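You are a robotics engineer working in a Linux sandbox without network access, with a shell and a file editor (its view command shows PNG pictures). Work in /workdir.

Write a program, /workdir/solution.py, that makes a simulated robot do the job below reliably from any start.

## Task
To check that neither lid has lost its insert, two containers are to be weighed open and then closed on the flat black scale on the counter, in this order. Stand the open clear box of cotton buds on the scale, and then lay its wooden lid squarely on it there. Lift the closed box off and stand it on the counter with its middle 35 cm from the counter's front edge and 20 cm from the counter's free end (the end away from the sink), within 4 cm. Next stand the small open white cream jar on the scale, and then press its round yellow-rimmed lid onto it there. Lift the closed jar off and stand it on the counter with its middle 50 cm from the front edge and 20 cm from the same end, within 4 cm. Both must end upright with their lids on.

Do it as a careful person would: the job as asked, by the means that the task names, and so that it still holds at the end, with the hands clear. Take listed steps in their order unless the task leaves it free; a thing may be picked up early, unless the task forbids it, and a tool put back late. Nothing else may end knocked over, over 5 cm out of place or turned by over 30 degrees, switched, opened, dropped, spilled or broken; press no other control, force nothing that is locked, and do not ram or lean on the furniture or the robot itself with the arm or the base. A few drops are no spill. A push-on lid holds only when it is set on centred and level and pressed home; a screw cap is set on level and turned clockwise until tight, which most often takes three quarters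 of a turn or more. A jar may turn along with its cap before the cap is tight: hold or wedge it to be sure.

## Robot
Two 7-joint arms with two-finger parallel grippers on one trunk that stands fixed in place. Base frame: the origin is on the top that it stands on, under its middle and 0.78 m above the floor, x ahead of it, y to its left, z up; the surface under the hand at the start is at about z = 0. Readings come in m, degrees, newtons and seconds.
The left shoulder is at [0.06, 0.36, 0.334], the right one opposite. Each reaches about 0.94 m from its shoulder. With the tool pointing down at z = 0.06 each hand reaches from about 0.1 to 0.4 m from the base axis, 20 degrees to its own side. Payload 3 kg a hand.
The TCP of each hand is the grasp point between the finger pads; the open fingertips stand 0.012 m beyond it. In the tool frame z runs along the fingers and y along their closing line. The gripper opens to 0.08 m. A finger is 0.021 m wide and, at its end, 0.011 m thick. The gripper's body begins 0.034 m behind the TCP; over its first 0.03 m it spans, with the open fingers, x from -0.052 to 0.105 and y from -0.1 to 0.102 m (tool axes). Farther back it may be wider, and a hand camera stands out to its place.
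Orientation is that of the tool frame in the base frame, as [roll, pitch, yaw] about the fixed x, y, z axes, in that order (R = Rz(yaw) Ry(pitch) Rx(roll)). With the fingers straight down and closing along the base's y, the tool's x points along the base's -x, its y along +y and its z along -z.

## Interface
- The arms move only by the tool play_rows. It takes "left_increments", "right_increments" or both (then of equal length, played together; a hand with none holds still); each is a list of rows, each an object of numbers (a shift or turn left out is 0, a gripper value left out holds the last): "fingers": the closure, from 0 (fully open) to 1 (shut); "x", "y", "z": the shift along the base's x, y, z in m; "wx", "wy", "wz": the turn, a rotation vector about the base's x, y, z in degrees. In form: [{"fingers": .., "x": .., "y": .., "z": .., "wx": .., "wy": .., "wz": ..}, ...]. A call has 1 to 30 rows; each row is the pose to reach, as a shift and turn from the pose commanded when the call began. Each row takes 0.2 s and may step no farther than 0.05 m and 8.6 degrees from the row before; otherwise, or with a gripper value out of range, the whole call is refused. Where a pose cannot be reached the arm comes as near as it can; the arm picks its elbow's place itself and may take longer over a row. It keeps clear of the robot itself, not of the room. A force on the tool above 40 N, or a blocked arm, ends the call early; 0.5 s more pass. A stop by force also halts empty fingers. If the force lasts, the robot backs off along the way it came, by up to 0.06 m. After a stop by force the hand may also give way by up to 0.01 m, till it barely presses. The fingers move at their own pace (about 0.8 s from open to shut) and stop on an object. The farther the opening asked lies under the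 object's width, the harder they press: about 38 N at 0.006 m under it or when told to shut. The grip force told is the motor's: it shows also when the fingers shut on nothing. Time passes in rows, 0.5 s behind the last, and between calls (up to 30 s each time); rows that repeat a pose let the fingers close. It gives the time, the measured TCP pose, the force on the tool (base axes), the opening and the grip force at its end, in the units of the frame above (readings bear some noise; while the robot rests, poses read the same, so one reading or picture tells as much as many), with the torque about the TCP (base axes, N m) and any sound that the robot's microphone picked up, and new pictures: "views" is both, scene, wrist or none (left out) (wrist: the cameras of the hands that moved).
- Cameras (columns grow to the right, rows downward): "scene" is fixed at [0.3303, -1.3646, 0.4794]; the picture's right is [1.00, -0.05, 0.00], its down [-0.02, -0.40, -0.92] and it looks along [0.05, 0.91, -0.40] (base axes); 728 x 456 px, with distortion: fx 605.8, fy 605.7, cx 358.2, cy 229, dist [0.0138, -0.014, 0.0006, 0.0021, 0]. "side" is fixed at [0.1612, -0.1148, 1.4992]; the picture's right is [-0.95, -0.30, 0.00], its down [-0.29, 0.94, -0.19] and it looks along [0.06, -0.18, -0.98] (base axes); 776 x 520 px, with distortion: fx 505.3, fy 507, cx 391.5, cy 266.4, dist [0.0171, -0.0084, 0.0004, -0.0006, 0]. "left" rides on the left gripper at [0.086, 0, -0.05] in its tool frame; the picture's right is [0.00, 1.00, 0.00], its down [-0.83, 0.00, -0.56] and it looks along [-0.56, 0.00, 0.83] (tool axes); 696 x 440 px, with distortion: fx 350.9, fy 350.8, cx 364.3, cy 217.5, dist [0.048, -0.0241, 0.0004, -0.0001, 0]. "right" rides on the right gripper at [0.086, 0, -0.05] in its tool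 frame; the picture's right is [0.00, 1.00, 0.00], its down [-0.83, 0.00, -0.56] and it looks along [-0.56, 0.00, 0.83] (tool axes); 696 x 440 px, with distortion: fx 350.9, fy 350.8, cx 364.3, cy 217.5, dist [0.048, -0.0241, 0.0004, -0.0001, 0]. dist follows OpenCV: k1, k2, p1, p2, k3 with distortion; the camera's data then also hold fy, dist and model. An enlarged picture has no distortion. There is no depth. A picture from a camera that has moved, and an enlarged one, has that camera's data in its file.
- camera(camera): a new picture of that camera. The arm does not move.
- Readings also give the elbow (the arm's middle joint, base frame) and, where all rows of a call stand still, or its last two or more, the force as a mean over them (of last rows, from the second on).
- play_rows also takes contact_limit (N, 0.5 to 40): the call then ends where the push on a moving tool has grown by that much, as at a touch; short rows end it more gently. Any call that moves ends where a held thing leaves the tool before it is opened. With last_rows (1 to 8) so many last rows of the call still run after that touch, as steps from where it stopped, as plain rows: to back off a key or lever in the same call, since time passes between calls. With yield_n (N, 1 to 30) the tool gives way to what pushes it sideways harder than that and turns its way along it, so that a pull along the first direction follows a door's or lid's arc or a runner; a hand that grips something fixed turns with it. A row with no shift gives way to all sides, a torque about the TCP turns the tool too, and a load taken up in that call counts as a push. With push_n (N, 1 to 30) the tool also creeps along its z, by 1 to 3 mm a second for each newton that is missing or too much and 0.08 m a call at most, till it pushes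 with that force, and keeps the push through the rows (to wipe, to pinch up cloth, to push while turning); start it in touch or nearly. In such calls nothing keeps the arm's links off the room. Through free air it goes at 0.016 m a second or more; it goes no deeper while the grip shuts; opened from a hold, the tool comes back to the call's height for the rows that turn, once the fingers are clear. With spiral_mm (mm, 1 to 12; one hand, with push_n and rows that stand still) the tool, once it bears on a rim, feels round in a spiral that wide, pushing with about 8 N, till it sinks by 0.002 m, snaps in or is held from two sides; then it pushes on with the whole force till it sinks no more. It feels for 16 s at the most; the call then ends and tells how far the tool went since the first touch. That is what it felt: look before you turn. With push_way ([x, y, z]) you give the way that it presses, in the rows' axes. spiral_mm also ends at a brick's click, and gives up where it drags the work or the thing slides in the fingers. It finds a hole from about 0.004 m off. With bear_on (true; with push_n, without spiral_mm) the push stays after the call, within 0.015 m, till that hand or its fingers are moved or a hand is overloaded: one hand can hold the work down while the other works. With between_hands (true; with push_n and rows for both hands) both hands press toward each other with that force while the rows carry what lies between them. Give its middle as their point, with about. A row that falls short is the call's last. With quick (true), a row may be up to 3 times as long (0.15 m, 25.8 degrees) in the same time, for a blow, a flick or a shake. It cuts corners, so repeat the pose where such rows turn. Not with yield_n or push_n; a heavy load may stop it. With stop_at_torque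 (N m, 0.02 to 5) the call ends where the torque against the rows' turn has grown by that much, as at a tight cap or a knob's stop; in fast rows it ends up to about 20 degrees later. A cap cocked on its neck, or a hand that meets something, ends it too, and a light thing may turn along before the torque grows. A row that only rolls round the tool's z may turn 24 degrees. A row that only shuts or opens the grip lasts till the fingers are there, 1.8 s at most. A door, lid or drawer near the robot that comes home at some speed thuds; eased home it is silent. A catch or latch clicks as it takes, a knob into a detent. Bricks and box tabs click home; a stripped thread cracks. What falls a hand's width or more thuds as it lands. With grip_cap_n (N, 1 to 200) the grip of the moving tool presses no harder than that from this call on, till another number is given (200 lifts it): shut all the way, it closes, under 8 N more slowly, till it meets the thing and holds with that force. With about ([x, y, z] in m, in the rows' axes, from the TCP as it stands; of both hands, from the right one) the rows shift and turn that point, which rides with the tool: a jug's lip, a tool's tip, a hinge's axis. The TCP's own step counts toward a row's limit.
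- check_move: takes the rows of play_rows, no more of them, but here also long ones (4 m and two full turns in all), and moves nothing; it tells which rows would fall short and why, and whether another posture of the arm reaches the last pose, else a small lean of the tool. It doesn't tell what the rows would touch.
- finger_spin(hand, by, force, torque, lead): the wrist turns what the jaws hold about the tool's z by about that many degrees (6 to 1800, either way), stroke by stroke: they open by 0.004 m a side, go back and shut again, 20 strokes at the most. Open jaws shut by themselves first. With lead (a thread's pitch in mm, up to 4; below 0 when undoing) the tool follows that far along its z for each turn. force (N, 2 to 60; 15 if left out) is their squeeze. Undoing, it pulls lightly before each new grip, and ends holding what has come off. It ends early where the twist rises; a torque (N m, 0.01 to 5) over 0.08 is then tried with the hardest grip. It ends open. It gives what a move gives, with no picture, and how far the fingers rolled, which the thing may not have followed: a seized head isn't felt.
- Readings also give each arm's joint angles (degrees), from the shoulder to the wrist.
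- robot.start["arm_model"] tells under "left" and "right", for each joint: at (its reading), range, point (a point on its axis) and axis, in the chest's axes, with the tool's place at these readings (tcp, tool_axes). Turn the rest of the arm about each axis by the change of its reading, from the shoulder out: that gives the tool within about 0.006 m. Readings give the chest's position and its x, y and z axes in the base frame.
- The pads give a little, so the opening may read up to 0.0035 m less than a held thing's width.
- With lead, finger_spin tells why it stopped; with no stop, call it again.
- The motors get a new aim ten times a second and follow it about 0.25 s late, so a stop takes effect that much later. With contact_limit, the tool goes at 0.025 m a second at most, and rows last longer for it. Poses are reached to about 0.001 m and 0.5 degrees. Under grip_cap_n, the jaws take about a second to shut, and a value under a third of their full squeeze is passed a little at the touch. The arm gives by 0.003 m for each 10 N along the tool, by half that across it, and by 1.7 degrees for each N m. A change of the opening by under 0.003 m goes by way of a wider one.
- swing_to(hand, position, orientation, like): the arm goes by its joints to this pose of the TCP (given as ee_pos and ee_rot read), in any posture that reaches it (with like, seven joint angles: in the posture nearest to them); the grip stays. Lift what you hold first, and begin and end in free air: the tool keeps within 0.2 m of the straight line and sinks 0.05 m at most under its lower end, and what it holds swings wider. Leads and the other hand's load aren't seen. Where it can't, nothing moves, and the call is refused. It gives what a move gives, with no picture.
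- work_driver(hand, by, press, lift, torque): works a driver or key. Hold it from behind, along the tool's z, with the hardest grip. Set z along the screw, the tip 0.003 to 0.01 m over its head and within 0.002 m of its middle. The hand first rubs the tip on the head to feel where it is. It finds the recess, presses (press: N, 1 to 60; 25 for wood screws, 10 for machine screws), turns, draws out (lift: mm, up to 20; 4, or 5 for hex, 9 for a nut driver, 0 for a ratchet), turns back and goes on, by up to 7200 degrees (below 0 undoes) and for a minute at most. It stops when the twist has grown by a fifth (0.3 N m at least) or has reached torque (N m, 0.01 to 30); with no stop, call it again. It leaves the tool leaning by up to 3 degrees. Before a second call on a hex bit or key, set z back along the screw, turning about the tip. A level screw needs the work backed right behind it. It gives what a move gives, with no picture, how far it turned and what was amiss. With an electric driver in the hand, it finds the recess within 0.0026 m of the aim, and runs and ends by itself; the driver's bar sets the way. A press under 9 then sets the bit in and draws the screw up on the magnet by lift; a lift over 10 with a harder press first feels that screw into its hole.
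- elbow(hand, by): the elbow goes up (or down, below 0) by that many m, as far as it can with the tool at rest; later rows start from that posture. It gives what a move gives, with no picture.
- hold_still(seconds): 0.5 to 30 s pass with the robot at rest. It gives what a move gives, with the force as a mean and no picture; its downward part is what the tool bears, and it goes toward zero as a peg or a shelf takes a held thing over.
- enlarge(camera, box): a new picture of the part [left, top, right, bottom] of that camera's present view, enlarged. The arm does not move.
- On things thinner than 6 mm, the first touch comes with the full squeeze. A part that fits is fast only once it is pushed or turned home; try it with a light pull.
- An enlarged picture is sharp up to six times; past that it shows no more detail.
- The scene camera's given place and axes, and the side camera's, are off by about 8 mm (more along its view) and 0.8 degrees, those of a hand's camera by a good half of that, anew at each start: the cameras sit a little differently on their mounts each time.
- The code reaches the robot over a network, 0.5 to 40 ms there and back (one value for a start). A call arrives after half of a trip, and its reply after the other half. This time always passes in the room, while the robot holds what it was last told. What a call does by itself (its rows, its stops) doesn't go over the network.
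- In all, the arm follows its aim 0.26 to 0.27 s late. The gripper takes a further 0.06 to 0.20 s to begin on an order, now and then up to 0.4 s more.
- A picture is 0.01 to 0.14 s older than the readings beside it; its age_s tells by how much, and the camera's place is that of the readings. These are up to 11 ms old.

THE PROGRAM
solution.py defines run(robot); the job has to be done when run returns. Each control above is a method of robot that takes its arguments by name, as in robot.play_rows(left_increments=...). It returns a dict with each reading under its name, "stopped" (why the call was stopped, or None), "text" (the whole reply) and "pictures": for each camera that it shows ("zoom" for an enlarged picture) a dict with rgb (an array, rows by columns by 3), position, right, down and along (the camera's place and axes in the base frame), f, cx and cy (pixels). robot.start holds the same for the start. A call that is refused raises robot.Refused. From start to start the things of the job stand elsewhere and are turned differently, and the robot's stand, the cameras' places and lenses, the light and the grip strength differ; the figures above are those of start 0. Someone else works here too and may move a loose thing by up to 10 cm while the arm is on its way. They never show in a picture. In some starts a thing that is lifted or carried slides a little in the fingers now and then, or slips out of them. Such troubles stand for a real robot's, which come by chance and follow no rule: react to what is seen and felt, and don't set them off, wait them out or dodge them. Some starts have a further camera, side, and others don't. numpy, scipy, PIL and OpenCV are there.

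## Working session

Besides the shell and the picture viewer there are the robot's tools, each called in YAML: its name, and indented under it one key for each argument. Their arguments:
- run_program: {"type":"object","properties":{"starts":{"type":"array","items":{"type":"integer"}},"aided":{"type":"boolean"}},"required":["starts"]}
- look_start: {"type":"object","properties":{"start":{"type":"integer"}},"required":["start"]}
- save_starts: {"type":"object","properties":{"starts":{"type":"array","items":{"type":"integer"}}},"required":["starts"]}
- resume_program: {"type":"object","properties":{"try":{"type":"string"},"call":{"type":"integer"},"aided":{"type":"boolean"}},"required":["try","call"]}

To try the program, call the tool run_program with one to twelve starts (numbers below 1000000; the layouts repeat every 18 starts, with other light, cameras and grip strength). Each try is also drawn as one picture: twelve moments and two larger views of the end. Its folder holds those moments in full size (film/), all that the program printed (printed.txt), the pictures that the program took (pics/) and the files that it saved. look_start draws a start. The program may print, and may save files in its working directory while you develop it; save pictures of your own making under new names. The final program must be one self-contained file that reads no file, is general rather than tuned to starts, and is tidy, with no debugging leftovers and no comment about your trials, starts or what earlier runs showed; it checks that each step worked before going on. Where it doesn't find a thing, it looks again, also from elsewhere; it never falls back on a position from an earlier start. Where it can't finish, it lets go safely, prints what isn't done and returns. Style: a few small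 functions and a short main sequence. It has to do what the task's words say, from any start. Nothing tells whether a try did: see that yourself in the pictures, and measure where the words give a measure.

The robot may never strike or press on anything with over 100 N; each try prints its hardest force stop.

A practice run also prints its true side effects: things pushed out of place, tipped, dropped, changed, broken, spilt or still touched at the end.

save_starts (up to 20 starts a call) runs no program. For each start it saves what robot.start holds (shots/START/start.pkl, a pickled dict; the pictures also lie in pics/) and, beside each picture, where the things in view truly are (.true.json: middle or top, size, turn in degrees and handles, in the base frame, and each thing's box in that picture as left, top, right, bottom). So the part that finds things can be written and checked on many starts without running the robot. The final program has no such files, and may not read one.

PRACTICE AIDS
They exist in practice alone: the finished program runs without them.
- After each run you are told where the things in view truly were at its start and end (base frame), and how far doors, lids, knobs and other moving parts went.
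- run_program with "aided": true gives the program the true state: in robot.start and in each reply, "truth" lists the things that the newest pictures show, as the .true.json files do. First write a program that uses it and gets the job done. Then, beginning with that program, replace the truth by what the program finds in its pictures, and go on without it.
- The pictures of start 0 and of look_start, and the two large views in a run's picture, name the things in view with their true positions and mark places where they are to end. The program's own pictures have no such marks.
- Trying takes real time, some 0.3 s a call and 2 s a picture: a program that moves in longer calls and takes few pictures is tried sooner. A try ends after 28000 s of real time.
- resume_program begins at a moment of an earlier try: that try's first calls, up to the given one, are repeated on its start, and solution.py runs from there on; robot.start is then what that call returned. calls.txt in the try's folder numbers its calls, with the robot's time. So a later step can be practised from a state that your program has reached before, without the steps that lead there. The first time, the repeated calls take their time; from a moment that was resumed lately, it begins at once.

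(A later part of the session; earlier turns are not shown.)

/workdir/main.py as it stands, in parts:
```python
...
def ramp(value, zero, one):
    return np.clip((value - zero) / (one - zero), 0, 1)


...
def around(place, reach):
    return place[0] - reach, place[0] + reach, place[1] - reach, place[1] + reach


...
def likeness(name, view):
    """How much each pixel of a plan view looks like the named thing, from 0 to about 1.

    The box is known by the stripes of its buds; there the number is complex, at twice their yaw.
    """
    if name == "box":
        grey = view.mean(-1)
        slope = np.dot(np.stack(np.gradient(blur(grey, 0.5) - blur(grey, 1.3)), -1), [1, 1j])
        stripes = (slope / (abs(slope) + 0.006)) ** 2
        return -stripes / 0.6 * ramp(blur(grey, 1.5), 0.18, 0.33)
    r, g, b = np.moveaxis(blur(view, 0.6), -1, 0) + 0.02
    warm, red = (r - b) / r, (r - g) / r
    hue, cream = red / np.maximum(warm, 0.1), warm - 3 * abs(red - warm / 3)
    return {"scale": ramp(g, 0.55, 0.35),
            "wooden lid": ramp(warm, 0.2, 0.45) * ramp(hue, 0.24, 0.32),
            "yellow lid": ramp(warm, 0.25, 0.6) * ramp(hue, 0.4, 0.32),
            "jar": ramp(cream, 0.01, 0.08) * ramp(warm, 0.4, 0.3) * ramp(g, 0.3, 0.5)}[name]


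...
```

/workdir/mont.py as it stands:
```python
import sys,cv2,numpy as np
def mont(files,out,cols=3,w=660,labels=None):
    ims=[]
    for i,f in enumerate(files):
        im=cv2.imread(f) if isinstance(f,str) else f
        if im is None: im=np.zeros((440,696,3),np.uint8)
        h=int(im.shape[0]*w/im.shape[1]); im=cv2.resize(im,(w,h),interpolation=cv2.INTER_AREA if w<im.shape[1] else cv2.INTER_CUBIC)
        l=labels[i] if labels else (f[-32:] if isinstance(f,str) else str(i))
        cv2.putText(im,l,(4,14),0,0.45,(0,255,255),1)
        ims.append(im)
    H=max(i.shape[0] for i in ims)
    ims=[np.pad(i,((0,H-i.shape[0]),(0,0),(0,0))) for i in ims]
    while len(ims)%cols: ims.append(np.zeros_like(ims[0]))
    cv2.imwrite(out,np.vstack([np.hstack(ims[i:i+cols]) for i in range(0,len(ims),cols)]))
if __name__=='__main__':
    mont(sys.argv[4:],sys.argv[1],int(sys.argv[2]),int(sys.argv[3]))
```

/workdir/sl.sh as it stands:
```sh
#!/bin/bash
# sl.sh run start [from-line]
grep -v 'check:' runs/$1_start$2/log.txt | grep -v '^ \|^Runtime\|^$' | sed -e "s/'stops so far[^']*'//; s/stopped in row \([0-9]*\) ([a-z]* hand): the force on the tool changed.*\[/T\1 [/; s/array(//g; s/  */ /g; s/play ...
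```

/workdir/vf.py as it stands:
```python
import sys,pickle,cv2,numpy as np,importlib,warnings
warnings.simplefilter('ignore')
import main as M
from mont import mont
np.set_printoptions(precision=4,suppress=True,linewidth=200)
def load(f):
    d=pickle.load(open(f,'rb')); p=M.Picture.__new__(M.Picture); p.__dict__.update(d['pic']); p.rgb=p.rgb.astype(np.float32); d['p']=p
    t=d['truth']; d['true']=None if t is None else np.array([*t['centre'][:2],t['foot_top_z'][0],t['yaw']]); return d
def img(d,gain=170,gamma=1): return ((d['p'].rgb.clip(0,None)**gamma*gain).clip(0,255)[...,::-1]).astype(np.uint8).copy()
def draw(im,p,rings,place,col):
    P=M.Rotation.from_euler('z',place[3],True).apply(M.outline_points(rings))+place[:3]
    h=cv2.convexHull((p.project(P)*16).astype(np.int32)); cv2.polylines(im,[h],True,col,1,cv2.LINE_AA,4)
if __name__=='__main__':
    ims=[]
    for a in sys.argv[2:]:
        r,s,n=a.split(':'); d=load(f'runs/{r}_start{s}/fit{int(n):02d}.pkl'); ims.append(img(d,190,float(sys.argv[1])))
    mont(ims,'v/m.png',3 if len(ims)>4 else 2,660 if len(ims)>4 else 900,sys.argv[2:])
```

```bash
cd /workdir && W=230 ./sl.sh 027 134 | awk '/stand_on_scale jar/{exit} 1' | grep -v "detect" | sed -n 18,150p | grep -v "settle"
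```

```text
[50|110s] plan 3 None
[50|110s] drag wooden lid
[52|116s] fit 7 wooden lid [ 0.6189 -0.0249 -0.0007 45.8 ] share 1.00 
[52|116s] fit 8 wooden lid [ 0.6189 -0.025 -0.0007 45.8 ] share 1.00 
[52|116s] fit 9 wooden lid [ 0.6184 -0.025 0. 45.8 ] share 1.00 
[53|119s] grip right 1 0.0 22.3 [ 0.5998 -0.0312 0.0976 0.1745 14.8 ]
[55|124s] pr right [0.6132, -0.0237, 0.0252] F [0.0, -0.4, 1.0] gap 0.0 T16 
[56|126s] pr right [0.6131, -0.0243, 0.0251] F [0.8, 1.3, 0.2] gap 0.0 T4 
[57|128s] pr right [0.5538, -0.0244, 0.0253] F [1.8, 0.2, 4.0] gap 0.0 
[60|133s] fit 10 wooden lid [ 0.5599 -0.0252 -0.0006 45.8 ] share 1.00 
[60|133s] fit 11 wooden lid [ 0.5599 -0.0253 -0.0006 45.8 ] share 1.00 
[60|133s] fit 12 wooden lid [ 0.5594 -0.0253 0. 45.8 ] share 1.00 
[63|140s] put_lid_on box
[65|140s] plan 7 left 0 [ 0.5594 -0.0253 0.016 -134.2 0. ] via [0. 0.] lift 0.042 [0. 0.] end [ 0.2727 -0.0954 0.0857 -210.3 0. ]
[67|150s] fit 13 box [ 0.2744 -0.096 0.024 -30.3 ] share 0.54 
[67|150s] fit 14 box [ 0.2743 -0.096 0.024 -30.2 ] share 0.55 
[67|150s] fit 15 box [ 0.2743 -0.0961 0.024 -30.4 ] share 0.59 
[68|156s] fit 16 wooden lid [ 0.5584 -0.0233 -0.0003 47.4 ] share 0.99 
[68|156s] fit 17 wooden lid [ 0.5583 -0.0233 -0.0004 47.4 ] share 0.97 
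[68|156s] fit 18 wooden lid [ 0.5584 -0.0232 0. 47.2 ] share 0.92 
[74|167s] pr left [0.5578, -0.025, 0.0156] F [0.1, -0.2, -0.2] gap 0.08 
[79|172s] grip left 1 0.0709 29.3 [ 0.5587 -0.0238 0.0163 -132.8 0. ]
[80|176s] fit 19 wooden lid [ 0.2684 -0.0951 0.0802 -210.3 ] share 0.64 
[84|181s] pr left [0.2802, -0.101, 0.0852] F [-0.3, 0.1, -0.2] gap 0.0709 
[86|185s] pr left [0.2772, -0.1002, 0.0798] F [-1.0, 0.9, 4.5] gap 0.0709 
[87|186s] pr left [0.2769, -0.0999, 0.0794] F [1.4, -0.2, 0.2] gap 0.0709 T3 
[89|189s] fit 20 wooden lid [ 0.2751 -0.0987 0.0596 -30. ] share 0.72 
[89|189s] fit 21 wooden lid [ 0.2749 -0.0989 0.0591 -30.4 ] share 0.76 
[89|189s] TILTED wooden lid
[93|200s] move wooden lid
[95|200s] plan 10 right 0 [ 0.2749 -0.0989 0.0751 149.6 0. ] via [0. 0.] lift 0.020 [0. 0.] end [ 0.428 -0.354 0.016 135. 0. ]
[97|208s] fit 22 wooden lid [ 0.2741 -0.0983 0.0614 -30.4 ] share 0.64 
[97|208s] fit 23 wooden lid [ 0.274 -0.0983 0.0613 -30.4 ] share 0.61 
[97|208s] TILTED wooden lid
[103|218s] pr right [0.2734, -0.0982, 0.077] F [-0.4, 0.4, -0.5] gap 0.08 
[108|222s] grip right 1 0.071 29.1 [ 0.2739 -0.0988 0.0775 149.9 -0. ]
[110|232s] pr right [0.4301, -0.3547, 0.0174] F [-0.7, 0.3, -0.2] gap 0.071 T20 
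[111|233s] pr right [0.4303, -0.3543, 0.0174] F [0.5, 0.7, 1.3] gap 0.071 T2 
[113|235s] fit 24 wooden lid [ 0.4305 -0.355 0.0003 -45.8 ] share 1.00 
[113|235s] fit 25 wooden lid [ 0.4305 -0.355 0.0002 -45.8 ] share 1.00 
[113|235s] fit 26 wooden lid [ 0.4305 -0.3549 0. -45.7 ] share 1.00 
[116|244s] TROUBLE the box or its lid is not found
[138|285s] survey [-0.073 -0.554] wall 0.705 {'sca': [0.271, -0.096, 0.0, 0.0], 'woo': [0.431, -0.358, 0.0, -48.0], 'box': [0.275, -0.101, 0.024, -36.0], 'yel': [0.509, -0.162, 0.0, 0.0], 'jar': [0.081, 0.22, 0.0, 0.0]} [[-0.5, 3.
[138|285s] put_lid_on box
[140|285s] plan 13 right 0 [ 0.431 -0.358 0.016 132. 0. ] via [0. 0.] lift 0.042 [0. 0.] end [ 0.275 -0.101 0.0857 144. 0. ]
[142|323s] fit 27 box [ 0.2729 -0.0967 0.024 -31.4 ] share 0.80 
[142|323s] fit 28 box [ 0.2729 -0.0967 0.024 -31.5 ] share 0.79 
[142|323s] fit 29 box [ 0.273 -0.0967 0.024 -31.5 ] share 0.80 
[143|329s] fit 30 wooden lid [ 0.4304 -0.3552 -0.0001 -45.6 ] share 0.99 
[143|329s] fit 31 wooden lid [ 0.4306 -0.3553 0.0002 -45.6 ] share 0.98 
[143|329s] fit 32 wooden lid [ 0.4305 -0.3552 0. -45.7 ] share 0.97 
[149|339s] pr right [0.4299, -0.3548, 0.0156] F [0.7, -0.6, 0.0] gap 0.0799 
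[154|344s] grip right 1 0.0713 29.1 [ 0.4309 -0.3557 0.0169 134.0003 0.2 ]
[155|347s] pr right [0.3482, -0.1657, 0.0987] F [-0.5, 0.0, 0.1] gap 0.0 stopped in row 13 (right hand): the held thing left the tool; the comm 
[155|347s] TROUBLE the right hand lost what it held
[181|396s] survey [-0.074 -0.554] wall 0.705 {'sca': [0.274, -0.088, 0.0, 0.0], 'woo': [0.404, -0.256, 0.0, -36.0], 'box': [0.276, -0.103, 0.024, -36.0], 'yel': [0.512, -0.164, 0.0, 0.0], 'jar': [0.082, 0.22, 0.0, 0.0]} [[-0.5, 3.
[184|432s] grip right 1 0.0 22.4 [ 0.4038 -0.1804 0.1121 60.2 -0. ]
[185|438s] pr right [0.4059, -0.182, 0.0426] F [0.0, -0.2, -0.2] gap 0.0 
[186|445s] pr right [0.4053, -0.2633, 0.0444] F [0.2, 0.8, 0.6] gap 0.0 
[191|453s] nudged ('wooden lid', 'scale')
[211|491s] survey [-0.074 -0.555] wall 0.705 {'sca': [0.274, -0.092, 0.0, 0.0], 'woo': [0.398, -0.286, 0.0, -18.0], 'box': [0.276, -0.104, 0.024, -36.0], 'yel': [0.512, -0.164, 0.0, 0.0], 'jar': [0.082, 0.22, 0.0, 0.0]} [[-0.5, 3.
[211|491s] put_lid_on box
[211|491s] plan 16 None
[211|491s] drag wooden lid
[213|527s] fit 33 wooden lid [ 0.4117 -0.2725 -0.0105 67.8 ] share 0.64 
[213|527s] fit 34 wooden lid [ 0.4123 -0.2713 -0.0135 67.7 ] share 0.74 
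[213|527s] TILTED wooden lid
[216|535s] put_lid_on box
[216|535s] plan 18 None
[216|535s] drag wooden lid
[218|541s] fit 35 wooden lid [ 0.4078 -0.277 0.0089 69.5 ] share 0.66 
[218|541s] fit 36 wooden lid [ 0.4078 -0.2771 0.009 69.5 ] share 0.68 
[218|541s] TILTED wooden lid
[219|544s] grip right 1 0.0 22.7 [ 0.4138 -0.2742 0.1011 105.1 -0.1 ]
[221|548s] pr right [0.4087, -0.2861, 0.0336] F [0.5, 0.9, 0.0] gap 0.0 T11 
[222|549s] pr right [0.4102, -0.2851, 0.034] F [0.9, -0.9, 0.8] gap 0.0 T2 
[223|550s] pr right [0.4088, -0.2849, 0.0334] F [-0.4, -0.7, -0.7] gap 0.0 T2 
[224|552s] pr right [0.4081, -0.283, 0.0228] F [0.6, -0.2, 1.1] gap 0.0 T7 
[225|556s] pr right [0.4282, -0.3584, 0.023] F [0.2, 0.1, 1.0] gap 0.0 stopped in row 14 (right hand): the force on the tool passed its limit 
[228|560s] fit 37 wooden lid [ 0.407 -0.3298 -0.0004 -17.1 ] share 1.00 
[228|560s] fit 38 wooden lid [ 0.4071 -0.3299 -0.0003 -17. ] share 1.00 
[228|560s] fit 39 wooden lid [ 0.4071 -0.3301 0. -17.1 ] share 1.00 
[231|569s] put_lid_on box
[233|569s] plan 22 right 0 [ 0.4071 -0.3301 0.016 162.9 0. ] via [0. 0.] lift 0.042 [0. 0.] end [ 0.2755 -0.1035 0.0857 144. 0. ]
[235|577s] fit 40 box [ 0.2734 -0.0971 0.024 -31.5 ] share 0.76 
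[235|577s] fit 41 box [ 0.2734 -0.0971 0.024 -31.5 ] share 0.77 
[235|577s] fit 42 box [ 0.2734 -0.0971 0.024 -31.5 ] share 0.77 
[236|583s] fit 43 wooden lid [ 0.4057 -0.3319 0.0001 -17. ] share 1.00 
[236|583s] fit 44 wooden lid [ 0.4057 -0.3319 0. -17. ] share 1.00 
[236|583s] fit 45 wooden lid [ 0.4058 -0.3319 0. -17. ] share 1.00 
[240|592s] pr right [0.4054, -0.3315, 0.0161] F [0.1, -1.2, -0.2] gap 0.0801 
[245|597s] grip right 1 0.071 29.1 [ 0.4051 -0.332 0.0156 163.401 0.3 ]
[246|601s] fit 46 wooden lid [ 0.2758 -0.1031 0.0841 143.8 ] share 0.75 
[246|601s] fit 47 wooden lid [ 0.2757 -0.1031 0.084 143.8 ] share 0.74 
[252|608s] pr right [0.2736, -0.098, 0.0792] F [0.3, -0.3, -0.1] gap 0.071 
[254|612s] pr right [0.2708, -0.0967, 0.0758] F [-0.1, 0.0, 3.3] gap 0.071 
[255|613s] pr right [0.2705, -0.0966, 0.076] F [0.0, -0.4, 2.1] gap 0.071 T2 
[257|616s] fit 48 wooden lid [ 0.2712 -0.0975 0.0607 -30.4 ] share 1.00 
[257|616s] fit 49 wooden lid [ 0.2711 -0.0975 0.0607 -30.4 ] share 1.00 
[257|616s] fit 50 wooden lid [ 0.2708 -0.0972 0.0597 -30.6 ] share 1.00 
[261|626s] move wooden lid
[263|626s] plan 25 right 0.0405 [ 0.3057 -0.1178 0.0425 -30.6 -50. ] via [0. 0.] lift 0.020 [0. 0.] end [ 0.3111 -0.3752 0.0185 -30. -50. ]
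[264|630s] fit 51 wooden lid [ 0.2733 -0.0984 0.059 -30. ] share 1.00 
[264|630s] fit 52 wooden lid [ 0.2733 -0.0984 0.0591 -30. ] share 1.00 
[264|630s] fit 53 wooden lid [ 0.2735 -0.0985 0.0597 -30. ] share 0.99 
[268|640s] pr right [0.3088, -0.1192, 0.0415] F [0.6, 0.3, 0.6] gap 0.08 
[272|644s] grip right 1 0.0693 28.9 [ 0.3085 -0.1183 0.0424 -29.7153 -50.3011]
[274|652s] pr right [0.3106, -0.3748, 0.0193] F [1.0, 0.1, -1.0] gap 0.0693 T19 
[275|653s] pr right [0.3108, -0.3751, 0.0185] F [1.5, -0.4, -0.1] gap 0.0693 T3 
[277|656s] fit 54 wooden lid [ 0.2758 -0.3552 0.0349 -30. ] share 1.00 
[277|656s] fit 55 wooden lid [ 0.2758 -0.3552 0.035 -30. ] share 1.00 
[277|656s] fit 56 wooden lid [ 0.276 -0.3553 0.0357 -30. ] share 0.97 
```

View /workdir/runs/027_start134/film.png

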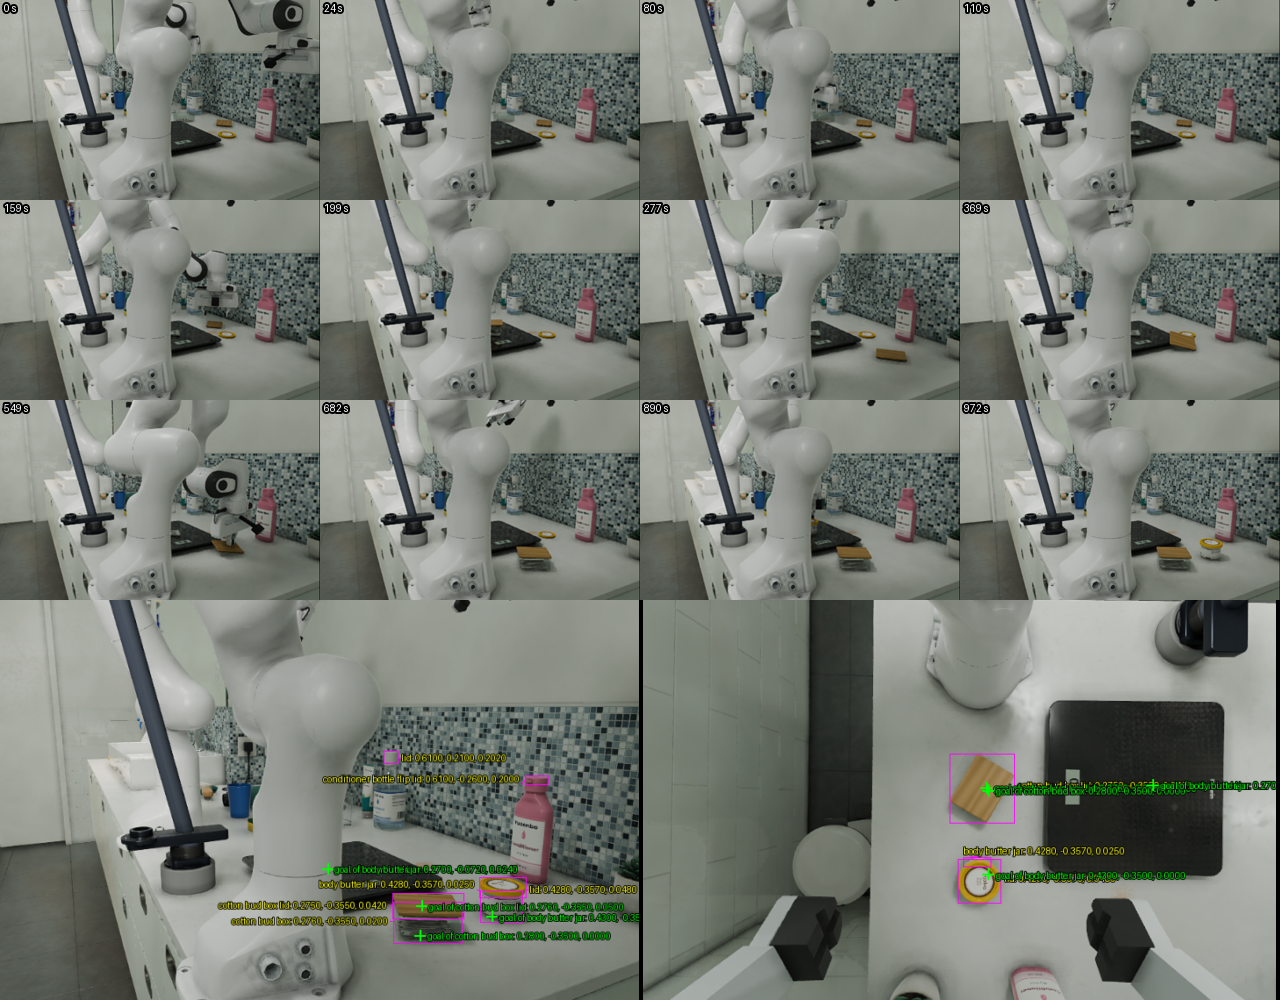

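```bash
cd /workdir && grep -n "passed its limit" runs/027_start134/log.txt | cut -c1-500; cat vd.py | head -40; python vd.py 0.8 027:134:19 027:134:20 027:134:22 027:134:34 027:134:36 027:134:37
```

```text
130:[225|556s]    play_rows right [0.4282, -0.3584, 0.023] F [0.2, 0.1, 1.0] gap 0.0 stopped in row 14 (right hand): the force on the tool passed its limit []
from vf import *
ims=[]
for a in sys.argv[2:]:
    r,s,n=a.split(':'); d=load(f'runs/{r}_start{s}/fit{int(n):02d}.pkl'); im=img(d,190,float(sys.argv[1]))
    draw(im,d['p'],M.OUTLINES[d['outline']],d['out'][0],(0,0,255))
    if d['true'] is not None: draw(im,d['p'],M.OUTLINES[d['outline']],d['true'],(0,255,0))
    ims.append(im[20:400,140:590])
mont(ims,'v/m.png',3 if len(ims)>4 else 2,660 if len(ims)>4 else 800,sys.argv[2:])
```

View /workdir/v/m.png

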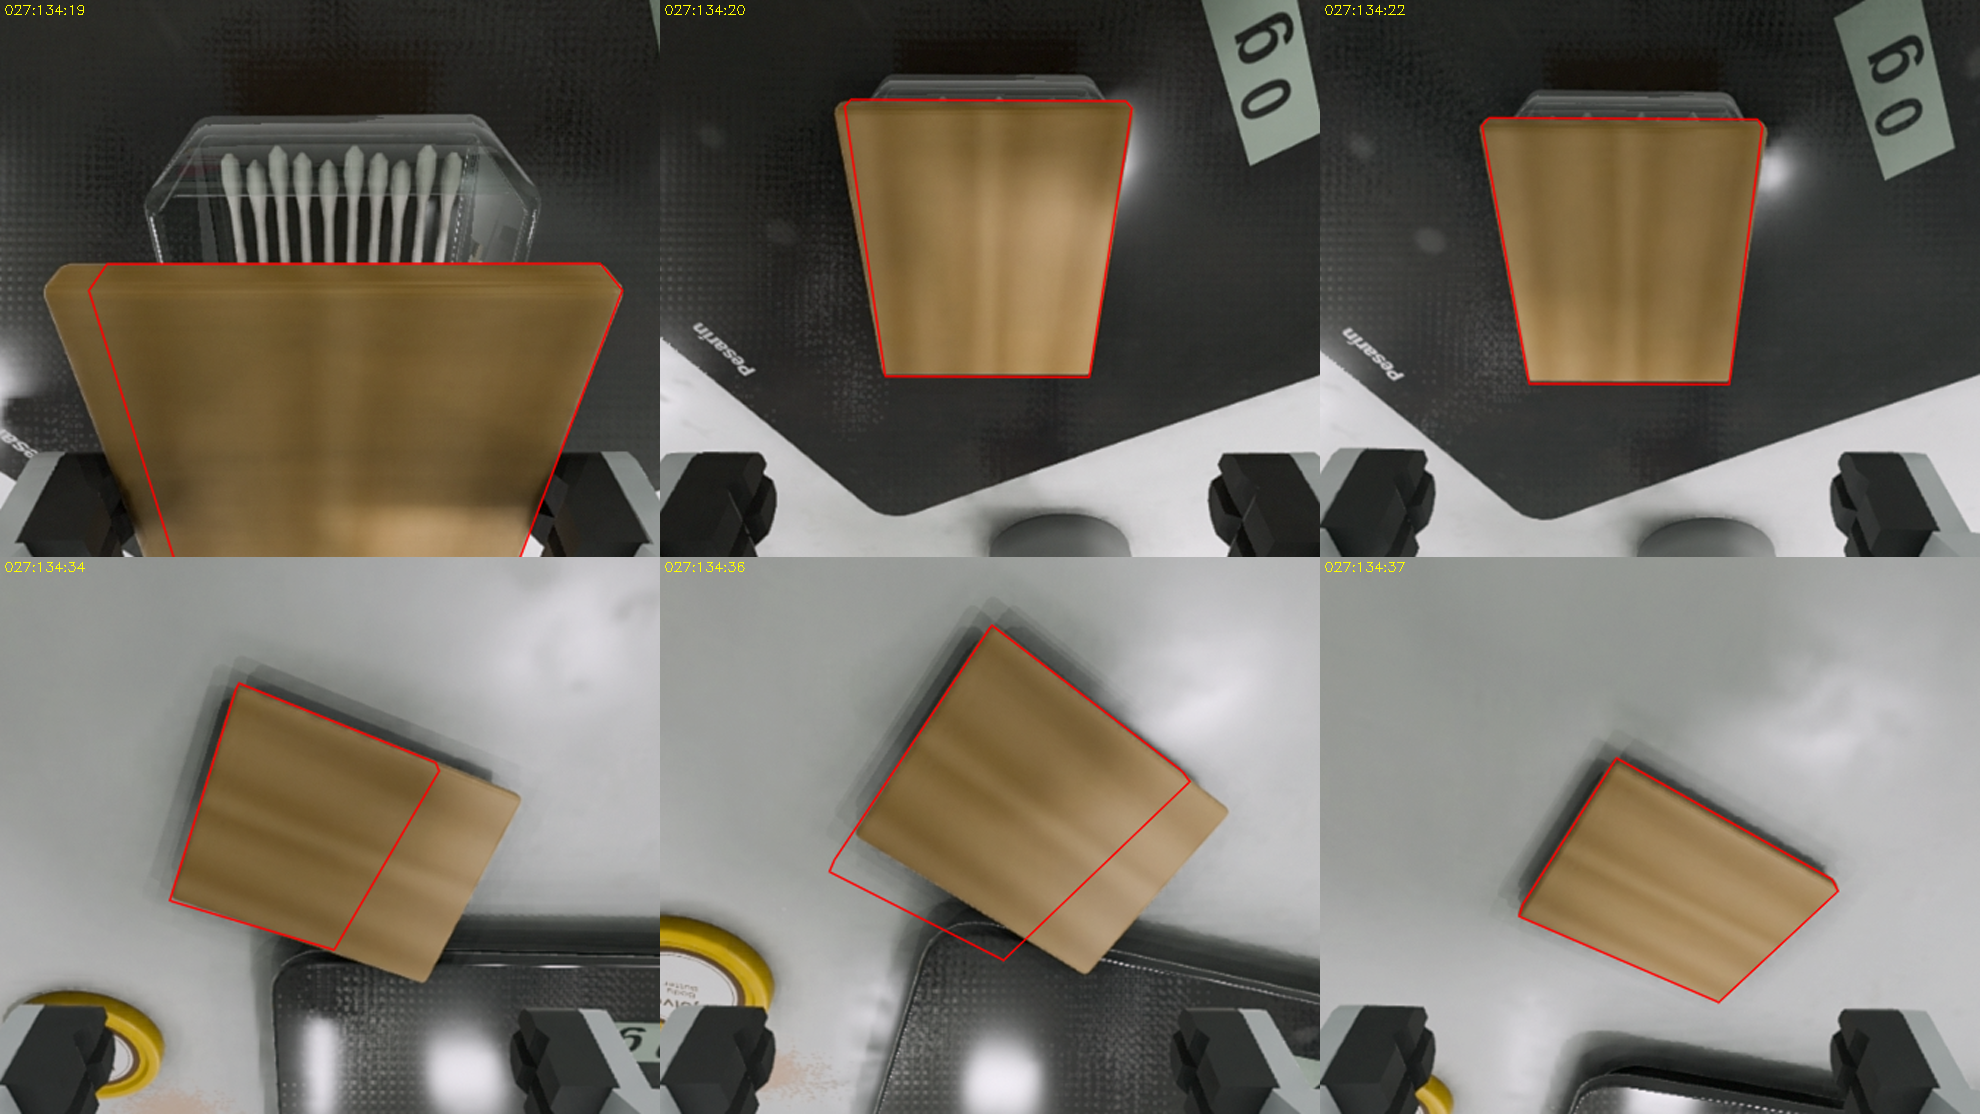

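```bash
cd /workdir && W=260 ./sl.sh 027 125 | grep -v "detect\| fit " | grep -B12 -A12 TROUBLE; grep "check:" runs/027_start125/log.txt | cut -c1-200 | sed 's/[0-9.]\+/N/g' | sort | uniq -c | sort -rn | head -5
```

```text
[72|156s] move wooden lid
[74|156s] plan 8 right 0.0405 [ 0.3122 -0.1186 0.0425 -29.5 -50. ] via [0. 0.] lift 0.020 [0. 0.] end [ 0.3241 -0.3792 0.0185 -30. -50. ]
[76|164s] settle [-0.1 0.2 -0.2] [ 0.3286 -0.1291 0.0809 -28.8819 -49.8011]
[77|168s] pr right [0.3126, -0.1196, 0.0432] F [-0.3, -0.3, -0.4] gap 0.0798 
[81|171s] settle [ 0.5 -0.3 -0.5] [ 0.3124 -0.1204 0.042 -28.8709 -49.8004]
[82|173s] grip right 1 0.0692 27.1 [ 0.3124 -0.121 0.0423 -28.4466 -50.1002]
[84|181s] pr right [0.3259, -0.3794, 0.0181] F [1.3, -0.8, 1.6] gap 0.0692 T19 
[85|182s] pr right [0.3256, -0.3794, 0.0181] F [-0.4, -0.9, -0.2] gap 0.0692 T2 
[90|191s] stand_on_scale jar
[90|191s] move jar
[153|191s] plan 72 right 0 [ 0.021 0.172 0.036 255. -25. ] via [0.2 0. ] lift 0.042 [0. 0.] end [ 0.275 -0.096 0.06 150. -25. ]
[156|213s] pr right [0.0169, 0.1529, 0.1072] F [-0.3, -0.1, -1.2] gap 0.08 ["right hand out of reach, approached as far as the arm can: row 1 (row 1: the arm would meet the robot's body; short by 0"]
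[156|213s] TROUBLE the right hand did not arrive: out of reach
[183|272s] survey [-0.061 -0.557] wall 0.71 {'sca': [0.275, -0.096, 0.0, 0.0], 'woo': [0.293, -0.36, 0.036, -30.0], 'yel': [0.513, -0.164, 0.0, 0.0], 'jar': [0.021, 0.172, 0.0, 0.0]} [[-0.6, 0.5, -2.2], [4.2, -0.1, 7.4]]
[183|272s] stand_on_scale jar
[183|272s] move jar
[297|272s] plan 188 left 0 [ 0.021 0.172 0.036 -75. -35. ] via [0. 0.] lift 0.042 [0.2 0. ] end [ 0.275 -0.096 0.06 -75. -35. ]
[303|320s] settle [-0.6 0. 0.3] [ 0.0212 0.1593 0.0793 -75.1277 -34.7007]
[304|324s] pr left [0.0185, 0.173, 0.0358] F [-0.5, -1.0, -0.7] gap 0.0801 
[304|324s] settle [ 0.4 -0.1 -0.2] [ 0.0185 0.173 0.0358 -75.1 -35.1 ]
[305|326s] grip left 1 0.0629 26.6 [ 0.0185 0.173 0.0358 -75.1 -35.1 ]
[307|334s] pr left [0.274, -0.0962, 0.0595] F [0.0, 0.0, -0.3] gap 0.0629 T11 
[308|335s] pr left [0.2745, -0.0958, 0.0598] F [-0.3, 0.0, 1.4] gap 0.0629 T3 
[314|346s] put_lid_on jar
[316|346s] plan 192 left 0 [ 0.513 -0.164 0.0145 -45. 0. ] via [0. 0.] lift 0.042 [0. 0.] end [ 0.2747 -0.0953 0.0915 -45. 0. ]
     29       check: right hand would fall short: row N, N, N, N (row N: the arm would meet the other arm; short by N m and N degrees; no clear posture reaches the last pose from here; it does with the
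     22       check: right hand would fall short: row N, N, N, N (row N: the arm would meet the other arm; short by N m and N degrees; no clear posture reaches the last pose from here)
     17       check: right hand would fall short: row N, N, N, N (row N: the arm would meet the other arm; short by N m and N degrees; another posture of the arm reaches the last pose)
     17       check: right hand would fall short: row N, N (row N: the arm would meet the robot's body; short by N m and N degrees; no clear posture reaches the last pose from here; it does with the too
     14       check: right hand would fall short: row N, N (row N: the arm would meet the robot's body; short by N m and N degrees; no clear posture reaches the last pose from here)
```

```bash
cd /workdir && W=220 ./sl.sh 027 128 | grep -B12 -A8 TROUBLE; W=220 ./sl.sh 027 129 | grep -v "settle" | grep -B9 -A6 TROUBLE
```

```text
[120|248s] fit 36 cream [0.1732 0.1543 0. 0. ] share 0.97 
[120|248s] fit 37 cream [0.1715 0.1543 0. 0. ] share 0.28 
[120|248s] fit 38 cream [0.1731 0.1543 0. 0. ] share 0.96 
[120|248s] fit 39 cream [0.1731 0.1542 0. 0. ] share 0.97 
[120|248s] fit 40 cream [0.1731 0.1542 0. 0. ] share 0.96 
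[120|248s] fit 41 cream [0.1731 0.1542 0. 0. ] share 0.97 
[120|248s] fit 42 cream [0.1731 0.1542 0. 0. ] share 0.96 
[120|248s] fit 43 cream [0.1732 0.1543 0. 0. ] share 0.97 
[123|252s] settle [-0.2 0. 0.2] [ 0.173 0.1543 0.0837 104.8002 0.1 ]
[124|257s] pr right [0.1732, 0.1559, 0.0355] F [-0.9, 0.3, 0.2] gap 0.0802 
[128|260s] settle [-0.3 0.7 -0.7] [ 0.1729 0.155 0.0353 104.8 0. ]
[129|261s] grip right 1 0.0001 18.7 [ 0.173 0.1549 0.0352 104.8 0. ]
[130|263s] TROUBLE the jar is not in the fingers
[156|312s] survey [-0.065 -0.55 ] wall 0.705 {'sca': [0.271, -0.092, 0.0, 0.0], 'woo': [0.285, -0.348, 0.036, -18.0], 'yel': [0.509, -0.16, 0.0, 0.0], 'jar': [0.261, 0.1, 0.0, 0.0]} [[-1.1, 0.3, -6.6], [-0.1, 2.1, -2.2]]
[156|312s] stand_on_scale jar
[156|312s] move jar
[158|312s] plan 16 left 0 [ 0.261 0.1 0.036 -90. 0. ] via [0. 0.] lift 0.042 [0. 0.] end [ 0.271 -0.092 0.06 -90. 0. ]
[159|343s] detect jar 1 0.76 [0.261 0.102 0. 0. ]
[159|343s] fit 44 cream [0.2605 0.1024 0. 0. ] share 1.00 
[159|343s] fit 45 cream [0.2605 0.1024 0. 0. ] share 1.00 
[159|343s] fit 46 cream [0.2619 0.1023 0. 0. ] share 0.29 
[106|221s] fit 39 cream [ 0.1107 -0.2247 0. 0. ] share 1.00 
[106|221s] fit 40 cream [ 0.1107 -0.2248 0. 0. ] share 1.00 
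[106|221s] fit 41 cream [ 0.1107 -0.2248 0. 0. ] share 1.00 
[106|221s] fit 42 cream [ 0.1107 -0.2248 0. 0. ] share 1.00 
[106|221s] fit 43 cream [ 0.1107 -0.2248 0. 0. ] share 1.00 
[106|221s] fit 44 cream [ 0.1107 -0.2247 0. 0. ] share 1.00 
[111|230s] pr right [0.1103, -0.2249, 0.0356] F [0.5, 1.0, -0.6] gap 0.08 
[115|234s] grip right 1 0.0621 42.4 [ 0.1104 -0.2244 0.0357 74.5848 -45.4007]
[116|237s] pr right [0.1763, -0.229, 0.0966] F [0.5, -0.3, 0.2] gap 0.0001 stopped in row 8 (right hand): the held thing left the tool; the comma 
[116|237s] TROUBLE the right hand lost what it held
[134|271s] survey [-0.061 -1.142] wall 0.71 {'sca': [0.275, -0.684, 0.0, 0.0], 'woo': [0.291, -0.934, 0.036, 30.0], 'yel': [0.511, -0.754, 0.0, 0.0], 'jar': [0.105, -0.218, 0.0, 0.0]} [None, [-4.8, -1.8, -7.5]]
[134|271s] stand_on_scale jar
[134|271s] move jar
[136|271s] plan 16 right 0 [ 0.105 -0.218 0.036 60. -45. ] via [0. 0.] lift 0.075 [ 0.15 -0.06] end [ 0.275 -0.684 0.06 45. -45. ]
[137|292s] detect jar 1 0.57 [ 0.101 -0.22 0. 0. ]
[137|292s] fit 45 cream [ 0.1044 -0.2212 0. 0. ] share 1.00 
--
[137|292s] fit 54 cream [ 0.1045 -0.2212 0. 0. ] share 1.00 
[137|292s] fit 55 cream [ 0.1045 -0.2212 0. 0. ] share 1.00 
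[137|292s] fit 56 cream [ 0.1045 -0.2212 0. 0. ] share 1.00 
[137|292s] fit 57 cream [ 0.1045 -0.2212 0. 0. ] share 1.00 
[137|292s] fit 58 cream [ 0.1045 -0.2212 0. 0. ] share 1.00 
[137|292s] fit 59 cream [ 0.1044 -0.2212 0. 0. ] share 1.00 
[140|299s] pr right [0.1071, -0.214, 0.0538] F [-0.2, -0.7, 0.1] gap 0.0796 T13 
[141|300s] pr right [0.1069, -0.2152, 0.0507] F [-0.2, -0.2, 0.6] gap 0.0797 T5 
[142|302s] pr right [0.1069, -0.2155, 0.0504] F [-0.5, -1.1, 1.2] gap 0.0797 T2 
[142|302s] TROUBLE a finger met something beside the jar
[159|335s] detect jar 12 0.45 [ 0.189 -0.21 0.012 0. ]
[159|335s] survey [-0.061 -1.145] wall 0.71 {'sca': [0.275, -0.684, 0.0, 0.0], 'woo': [0.291, -0.936, 0.036, 30.0], 'yel': [0.511, -0.756, 0.0, 0.0], 'jar': [0.185, -0.204, 0.0, 0.0]} [None, [-4.8, -1.8, -7.5]]
[159|335s] stand_on_scale jar
[159|335s] move jar
[161|335s] plan 19 right 0 [ 0.185 -0.204 0.036 120. -45. ] via [0. 0.] lift 0.060 [0. 0.] end [ 0.275 -0.684 0.06 45. -45. ]
[162|360s] detect jar 1 0.21 [ 0.181 -0.206 0. 0. ]
[162|360s] TROUBLE the jar is not where it was expected
[178|394s] detect jar 12 0.46 [ 0.189 -0.21 0.012 0. ]
[178|394s] survey [-0.061 -1.145] wall 0.71 {'sca': [0.275, -0.684, 0.0, 0.0], 'woo': [0.291, -0.936, 0.036, 30.0], 'yel': [0.511, -0.756, 0.0, 0.0], 'jar': [0.185, -0.202, 0.0, 0.0]} [None, [-4.8, -1.8, -7.5]]
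[178|394s] stand_on_scale jar
[178|394s] move jar
[180|394s] plan 22 right 0 [ 0.185 -0.202 0.036 45. -25. ] via [0. 0.] lift 0.130 [0. 0.] end [ 0.275 -0.684 0.06 30. -25. ]
[181|419s] detect jar 1 0.44 [ 0.183 -0.208 0. 0. ]
```

```bash
cd /workdir && ls runs/027_start129/pics | grep png | tr '\n' ' ' | cut -c1-2000; sed -n 160,164p runs/027_start129/calls.txt
```

```text
000_left.png 000_right.png 000_scene.png 000_side.png 006_left.png 009_right.png 011_right.png 013_right.png 014_right.png 015_right.png 017_right.png 018_right.png 019_right.png 021_right.png 022_right.png 023_right.png 025_right.png 026_right.png 032_right.png 048_right.png 055_right.png 066_right.png 073_right.png 074_right.png 087_right.png 100_right.png 107_right.png 124_right.png 132_right.png 150_right.png 151_right.png 152_right.png 154_right.png 155_right.png 156_right.png 157_right.png 158_right.png 159_right.png 160_right.png 161_right.png 163_right.png 168_right.png 179_right.png 180_right.png 181_right.png 182_right.png 183_right.png 185_right.png 186_right.png 187_right.png 188_right.png 189_right.png 190_right.png 191_right.png 196_right.png 200_right.png 201_right.png 203_right.png 204_right.png 205_right.png 206_right.png 207_right.png 208_right.png 209_right.png 210_right.png 211_right.png 212_right.png 218_right.png 231_right.png 237_right.png 239_right.png 245_right.png 258_right.png 264_right.png 280_right.png 285_right.png 286_right.png 287_right.png 288_right.png 289_right.png 290_right.png 291_right.png 292_right.png 293_right.png 294_right.png 295_right.png 296_right.png 
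160 353.7 s check_move
161 353.8 s check_move
162 360.2 s play_rows
163 360.4 s check_move
164 366.8 s play_rows
```

```bash
cd /workdir && python - <<'EOF'
import cv2, numpy as np
ims=[cv2.imread(f'runs/027_start129/pics/{n}_right.png') for n in (168,196,218,191)]
cv2.imwrite('v/m.png',np.vstack([np.hstack(ims[:2]),np.hstack(ims[2:])]))
EOF
```

```text
(no output)
```

View /workdir/v/m.png

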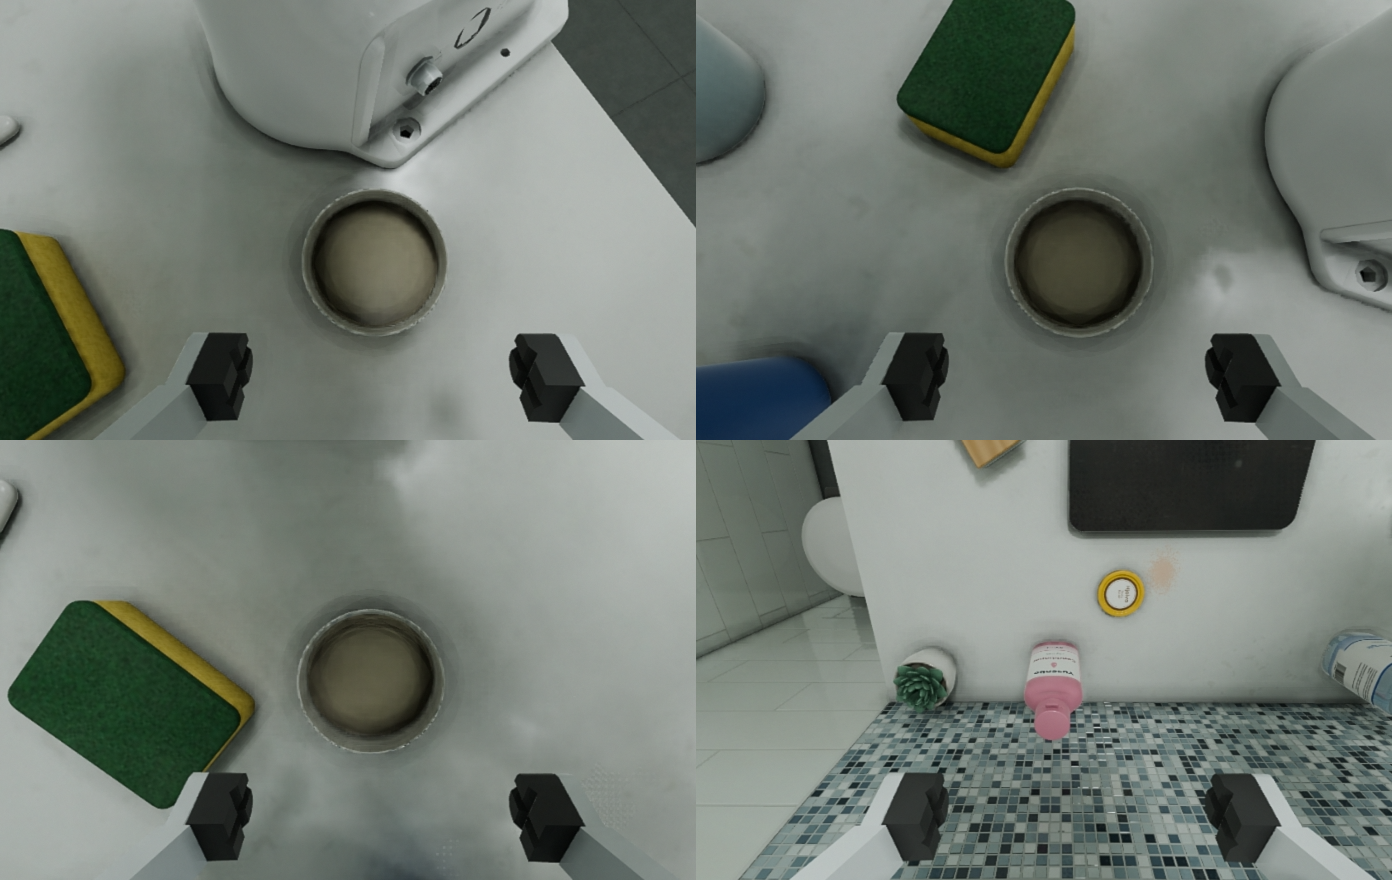

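```bash
cd /workdir && cat t21.py; echo ------; cat t22.py; echo ------; cat t23.py; echo -----; cat vf.py; cat sv.py | head -40
```

```text
import glob,re,numpy as np
R=[]
for f in sorted(glob.glob('runs/01[2-9]_start*/log.txt')):
    F=[]
    for l in open(f):
        m=re.search(r'fit (\d+) (wooden lid|yellow lid) \[(.*?)\] share (\S+)',l)
        F.append((m[2],np.array(m[3].split(),float),float(m[4]),int(m[1])) if m else None)
    seen=set()
    for a,b,c in zip(F,F[1:],F[2:]):
        if a and b and c and round(c[1][2],4) in (0,0.024,0.0597,0.0357,0.043,0.067):
            k=(a[0],c[1][2],round((b[1][2]-c[1][2])*1e3))
            if k in seen: continue
            seen.add(k); R.append((f.split('/')[1],a[0],c[1][2],(b[1][2]-c[1][2])*1e3,b[2],b[3]))
for n in ('wooden lid','yellow lid'):
    v=np.array([r[3] for r in R if r[1]==n]); print(n,len(v),v.mean().round(2),v.std().round(2),v.min().round(1),v.max().round(1))
for r in R:
    if abs(r[3])>2: print(r)
------
# re-run spot on every saved close-up (first fit of each picture) and compare with what the run got / the truth
import glob,sys,numpy as np,pickle,warnings
warnings.simplefilter('ignore')
import main as M
from vf import load
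R={}
for run in sorted(glob.glob(f'runs/{sys.argv[1]}')):
    if not glob.glob(run+'/survey1.pkl'): continue
    sc=pickle.load(open(run+'/survey1.pkl','rb'))['places']['scale']
    G={}
    for f in sorted(glob.glob(run+'/fit*.pkl'),key=lambda f:int(f.split('fit')[-1][:-4])):
        d=pickle.load(open(f,'rb')); G.setdefault(tuple(d['pic']['place'].round(4)),[]).append(f)
    for fs in list(G.values())[:24]:
        d=load(fs[0]); last=pickle.load(open(fs[-1],'rb'))['out']
        if d['guess'][2]>0.072 or (d['free'] and len(fs)<3 and d['guess'][2]>0.04 and False): continue
        name={'cream':'jar'}.get(d['outline'],d['outline'])
        job=M.Job.__new__(M.Job); job.tilted=set(); job.places={'scale':sc}
        try: pl=job.spot(d['p'],name,d['guess'])
        except M.Trouble as e: print(fs[0],e); continue
        ref=last[0] if d['true'] is None else d['true']; e=np.hypot(*(pl-ref)[:2])*1e3
        tilt=None if d['truth'] is None else d['truth']['tilt']
        if e>3.5 or job.tilted or (tilt or 0)>1: print(fs[0],name,round(e,1),job.tilted,'tilt',tilt,pl.round(4),ref.round(4),round(last[1],2),flush=True)
        R.setdefault(d['outline'],[]).append(e)
for k,v in R.items(): print(k,len(v),np.median(v).round(1),np.max(v).round(1))
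------
import glob,re,numpy as np
for f in sorted(glob.glob('runs/01[5-8]_start*/log.txt')):
    L=open(f).read().split('\n'); on=False; out=[]
    for l in L:
        if 'put_lid_on box' in l: on=1; cur=[]; out.append(cur)
        elif re.search(r'\] (move|stand_on|drag|TROUBLE)',l): on=0
        elif on==1 and re.search(r'grip \w+ 1',l): on=2
        elif on==2:
            m=re.search(r'settle \[(.*?)\] \[(.*?)\]',l)
            if m: z0=float(m[2].split()[2])-float(m[1].split()[2])/1e3-0.011; cur.append([])
            m=re.search(r'play_rows \w+ \[(.*?)\]',l)
            if m and cur: cur[-1].append(round((float(m[1].split(',')[2])-z0)*1e3,1))
            if 'TILTED' in l: cur.append('TILTED')
    print(f.split('/')[1],[c for c in out if c])
-----
import sys,pickle,cv2,numpy as np,importlib,warnings
warnings.simplefilter('ignore')
import main as M
from mont import mont
np.set_printoptions(precision=4,suppress=True,linewidth=200)
def load(f):
    d=pickle.load(open(f,'rb')); p=M.Picture.__new__(M.Picture); p.__dict__.update(d['pic']); p.rgb=p.rgb.astype(np.float32); d['p']=p
    t=d['truth']; d['true']=None if t is None else np.array([*t['centre'][:2],t['foot_top_z'][0],t['yaw']]); return d
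def img(d,gain=170,gamma=1): return ((d['p'].rgb.clip(0,None)**gamma*gain).clip(0,255)[...,::-1]).astype(np.uint8).copy()
def draw(im,p,rings,place,col):
    P=M.Rotation.from_euler('z',place[3],True).apply(M.outline_points(rings))+place[:3]
    h=cv2.convexHull((p.project(P)*16).astype(np.int32)); cv2.polylines(im,[h],True,col,1,cv2.LINE_AA,4)
if __name__=='__main__':
    ims=[]
    for a in sys.argv[2:]:
        r,s,n=a.split(':'); d=load(f'runs/{r}_start{s}/fit{int(n):02d}.pkl'); ims.append(img(d,190,float(sys.argv[1])))
    mont(ims,'v/m.png',3 if len(ims)>4 else 2,660 if len(ims)>4 else 900,sys.argv[2:])
import pickle,glob,sys,cv2,numpy as np
from mont import mont
s=sys.argv[1]
fs=sorted(glob.glob(f'runs/008_start{s}/home*.pkl'))+sorted(glob.glob(f'runs/008_start{s}/sv*.pkl'))
mont([pickle.load(open(f,'rb'))['pic']['rgb'][...,::-1].copy() for f in fs],'v/sv.png',4,480,[f.split('/')[-1] for f in fs])
```

```bash
cd /workdir && cat > t24.py <<'EOF'
# jar close-ups: match score and error for several brightness ramps
import glob,sys,numpy as np,pickle,warnings,json
warnings.simplefilter('ignore')
import main as M
from vf import load
src=open('main.py').read()
def variant(a,b):
    ns={}; exec(src.replace('ramp(g, 0.3, 0.5)',f'ramp(g, {a}, {b})'),ns); return ns
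V={k:variant(*k) for k in ((0.3,0.5),(0.2,0.4),(0.15,0.3))}
R={k:[] for k in V}; names=[]
for run in sorted(glob.glob('runs/01[5-8]_start*')+glob.glob('runs/027_start*')):
    G={}
    for f in sorted(glob.glob(run+'/fit*.pkl'),key=lambda f:int(f.split('fit')[-1][:-4])):
        d=pickle.load(open(f,'rb'))
        if d['outline'] in('cream','jar'): G.setdefault(tuple(d['pic']['place'].round(4)),[]).append(f)
    for fs in G.values():
        d=load(fs[-1]); ref=d['out'][0]; names.append(fs[-1])
        for k,ns in V.items():
            sc,pl=ns['match']('jar',[d['p']],M.around(ref,0.15),ref[2])
            # best false match: mask out the jar by looking at areas beside it
            false=max(ns['match']('jar',[d['p']],(ref[0]+x0,ref[0]+x1,ref[1]+y0,ref[1]+y1),ref[2])[0] for x0,x1,y0,y1 in ((-.15,-.06,-.15,.15),(.06,.15,-.15,.15),(-.15,.15,-.15,-.06),(-.15,.15,.06,.15)))
            R[k].append((sc,np.hypot(*(pl-ref)[:2])*1e3,false,ref[2]))
for k,v in R.items():
    v=np.array(v)
    for z in (0,1):
        w=v[(v[:,3]>0.01)==z]; print(k,z,len(w),'score',np.percentile(w[:,0],[0,5,50]).round(2),'err',np.percentile(w[:,1],[50,95,100]).round(1),'false',np.percentile(w[:,2],[50,95,100]).round(2))
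EOF
python t24.py; ls t1[0-9].py | xargs grep -l "read_survey"
```

```text
(0.3, 0.5) 0 64 score [0.25 0.43 0.7 ] err [  0.   15.7 150.3] false [0.05 0.37 0.51]
(0.3, 0.5) 1 84 score [0.43 0.5  0.67] err [ 0.   2.8 18.1] false [0.09 0.22 0.3 ]
(0.2, 0.4) 0 64 score [0.29 0.45 0.75] err [ 0.   6.3 16.1] false [0.05 0.37 0.53]
(0.2, 0.4) 1 84 score [0.57 0.59 0.73] err [ 0.   2.8 12.6] false [0.11 0.26 0.35]
(0.15, 0.3) 0 64 score [0.3  0.46 0.77] err [ 0.  10.7 16.1] false [0.05 0.44 0.53]
(0.15, 0.3) 1 84 score [0.42 0.56 0.73] err [ 0.   4.5 78. ] false [0.12 0.33 0.59]
```

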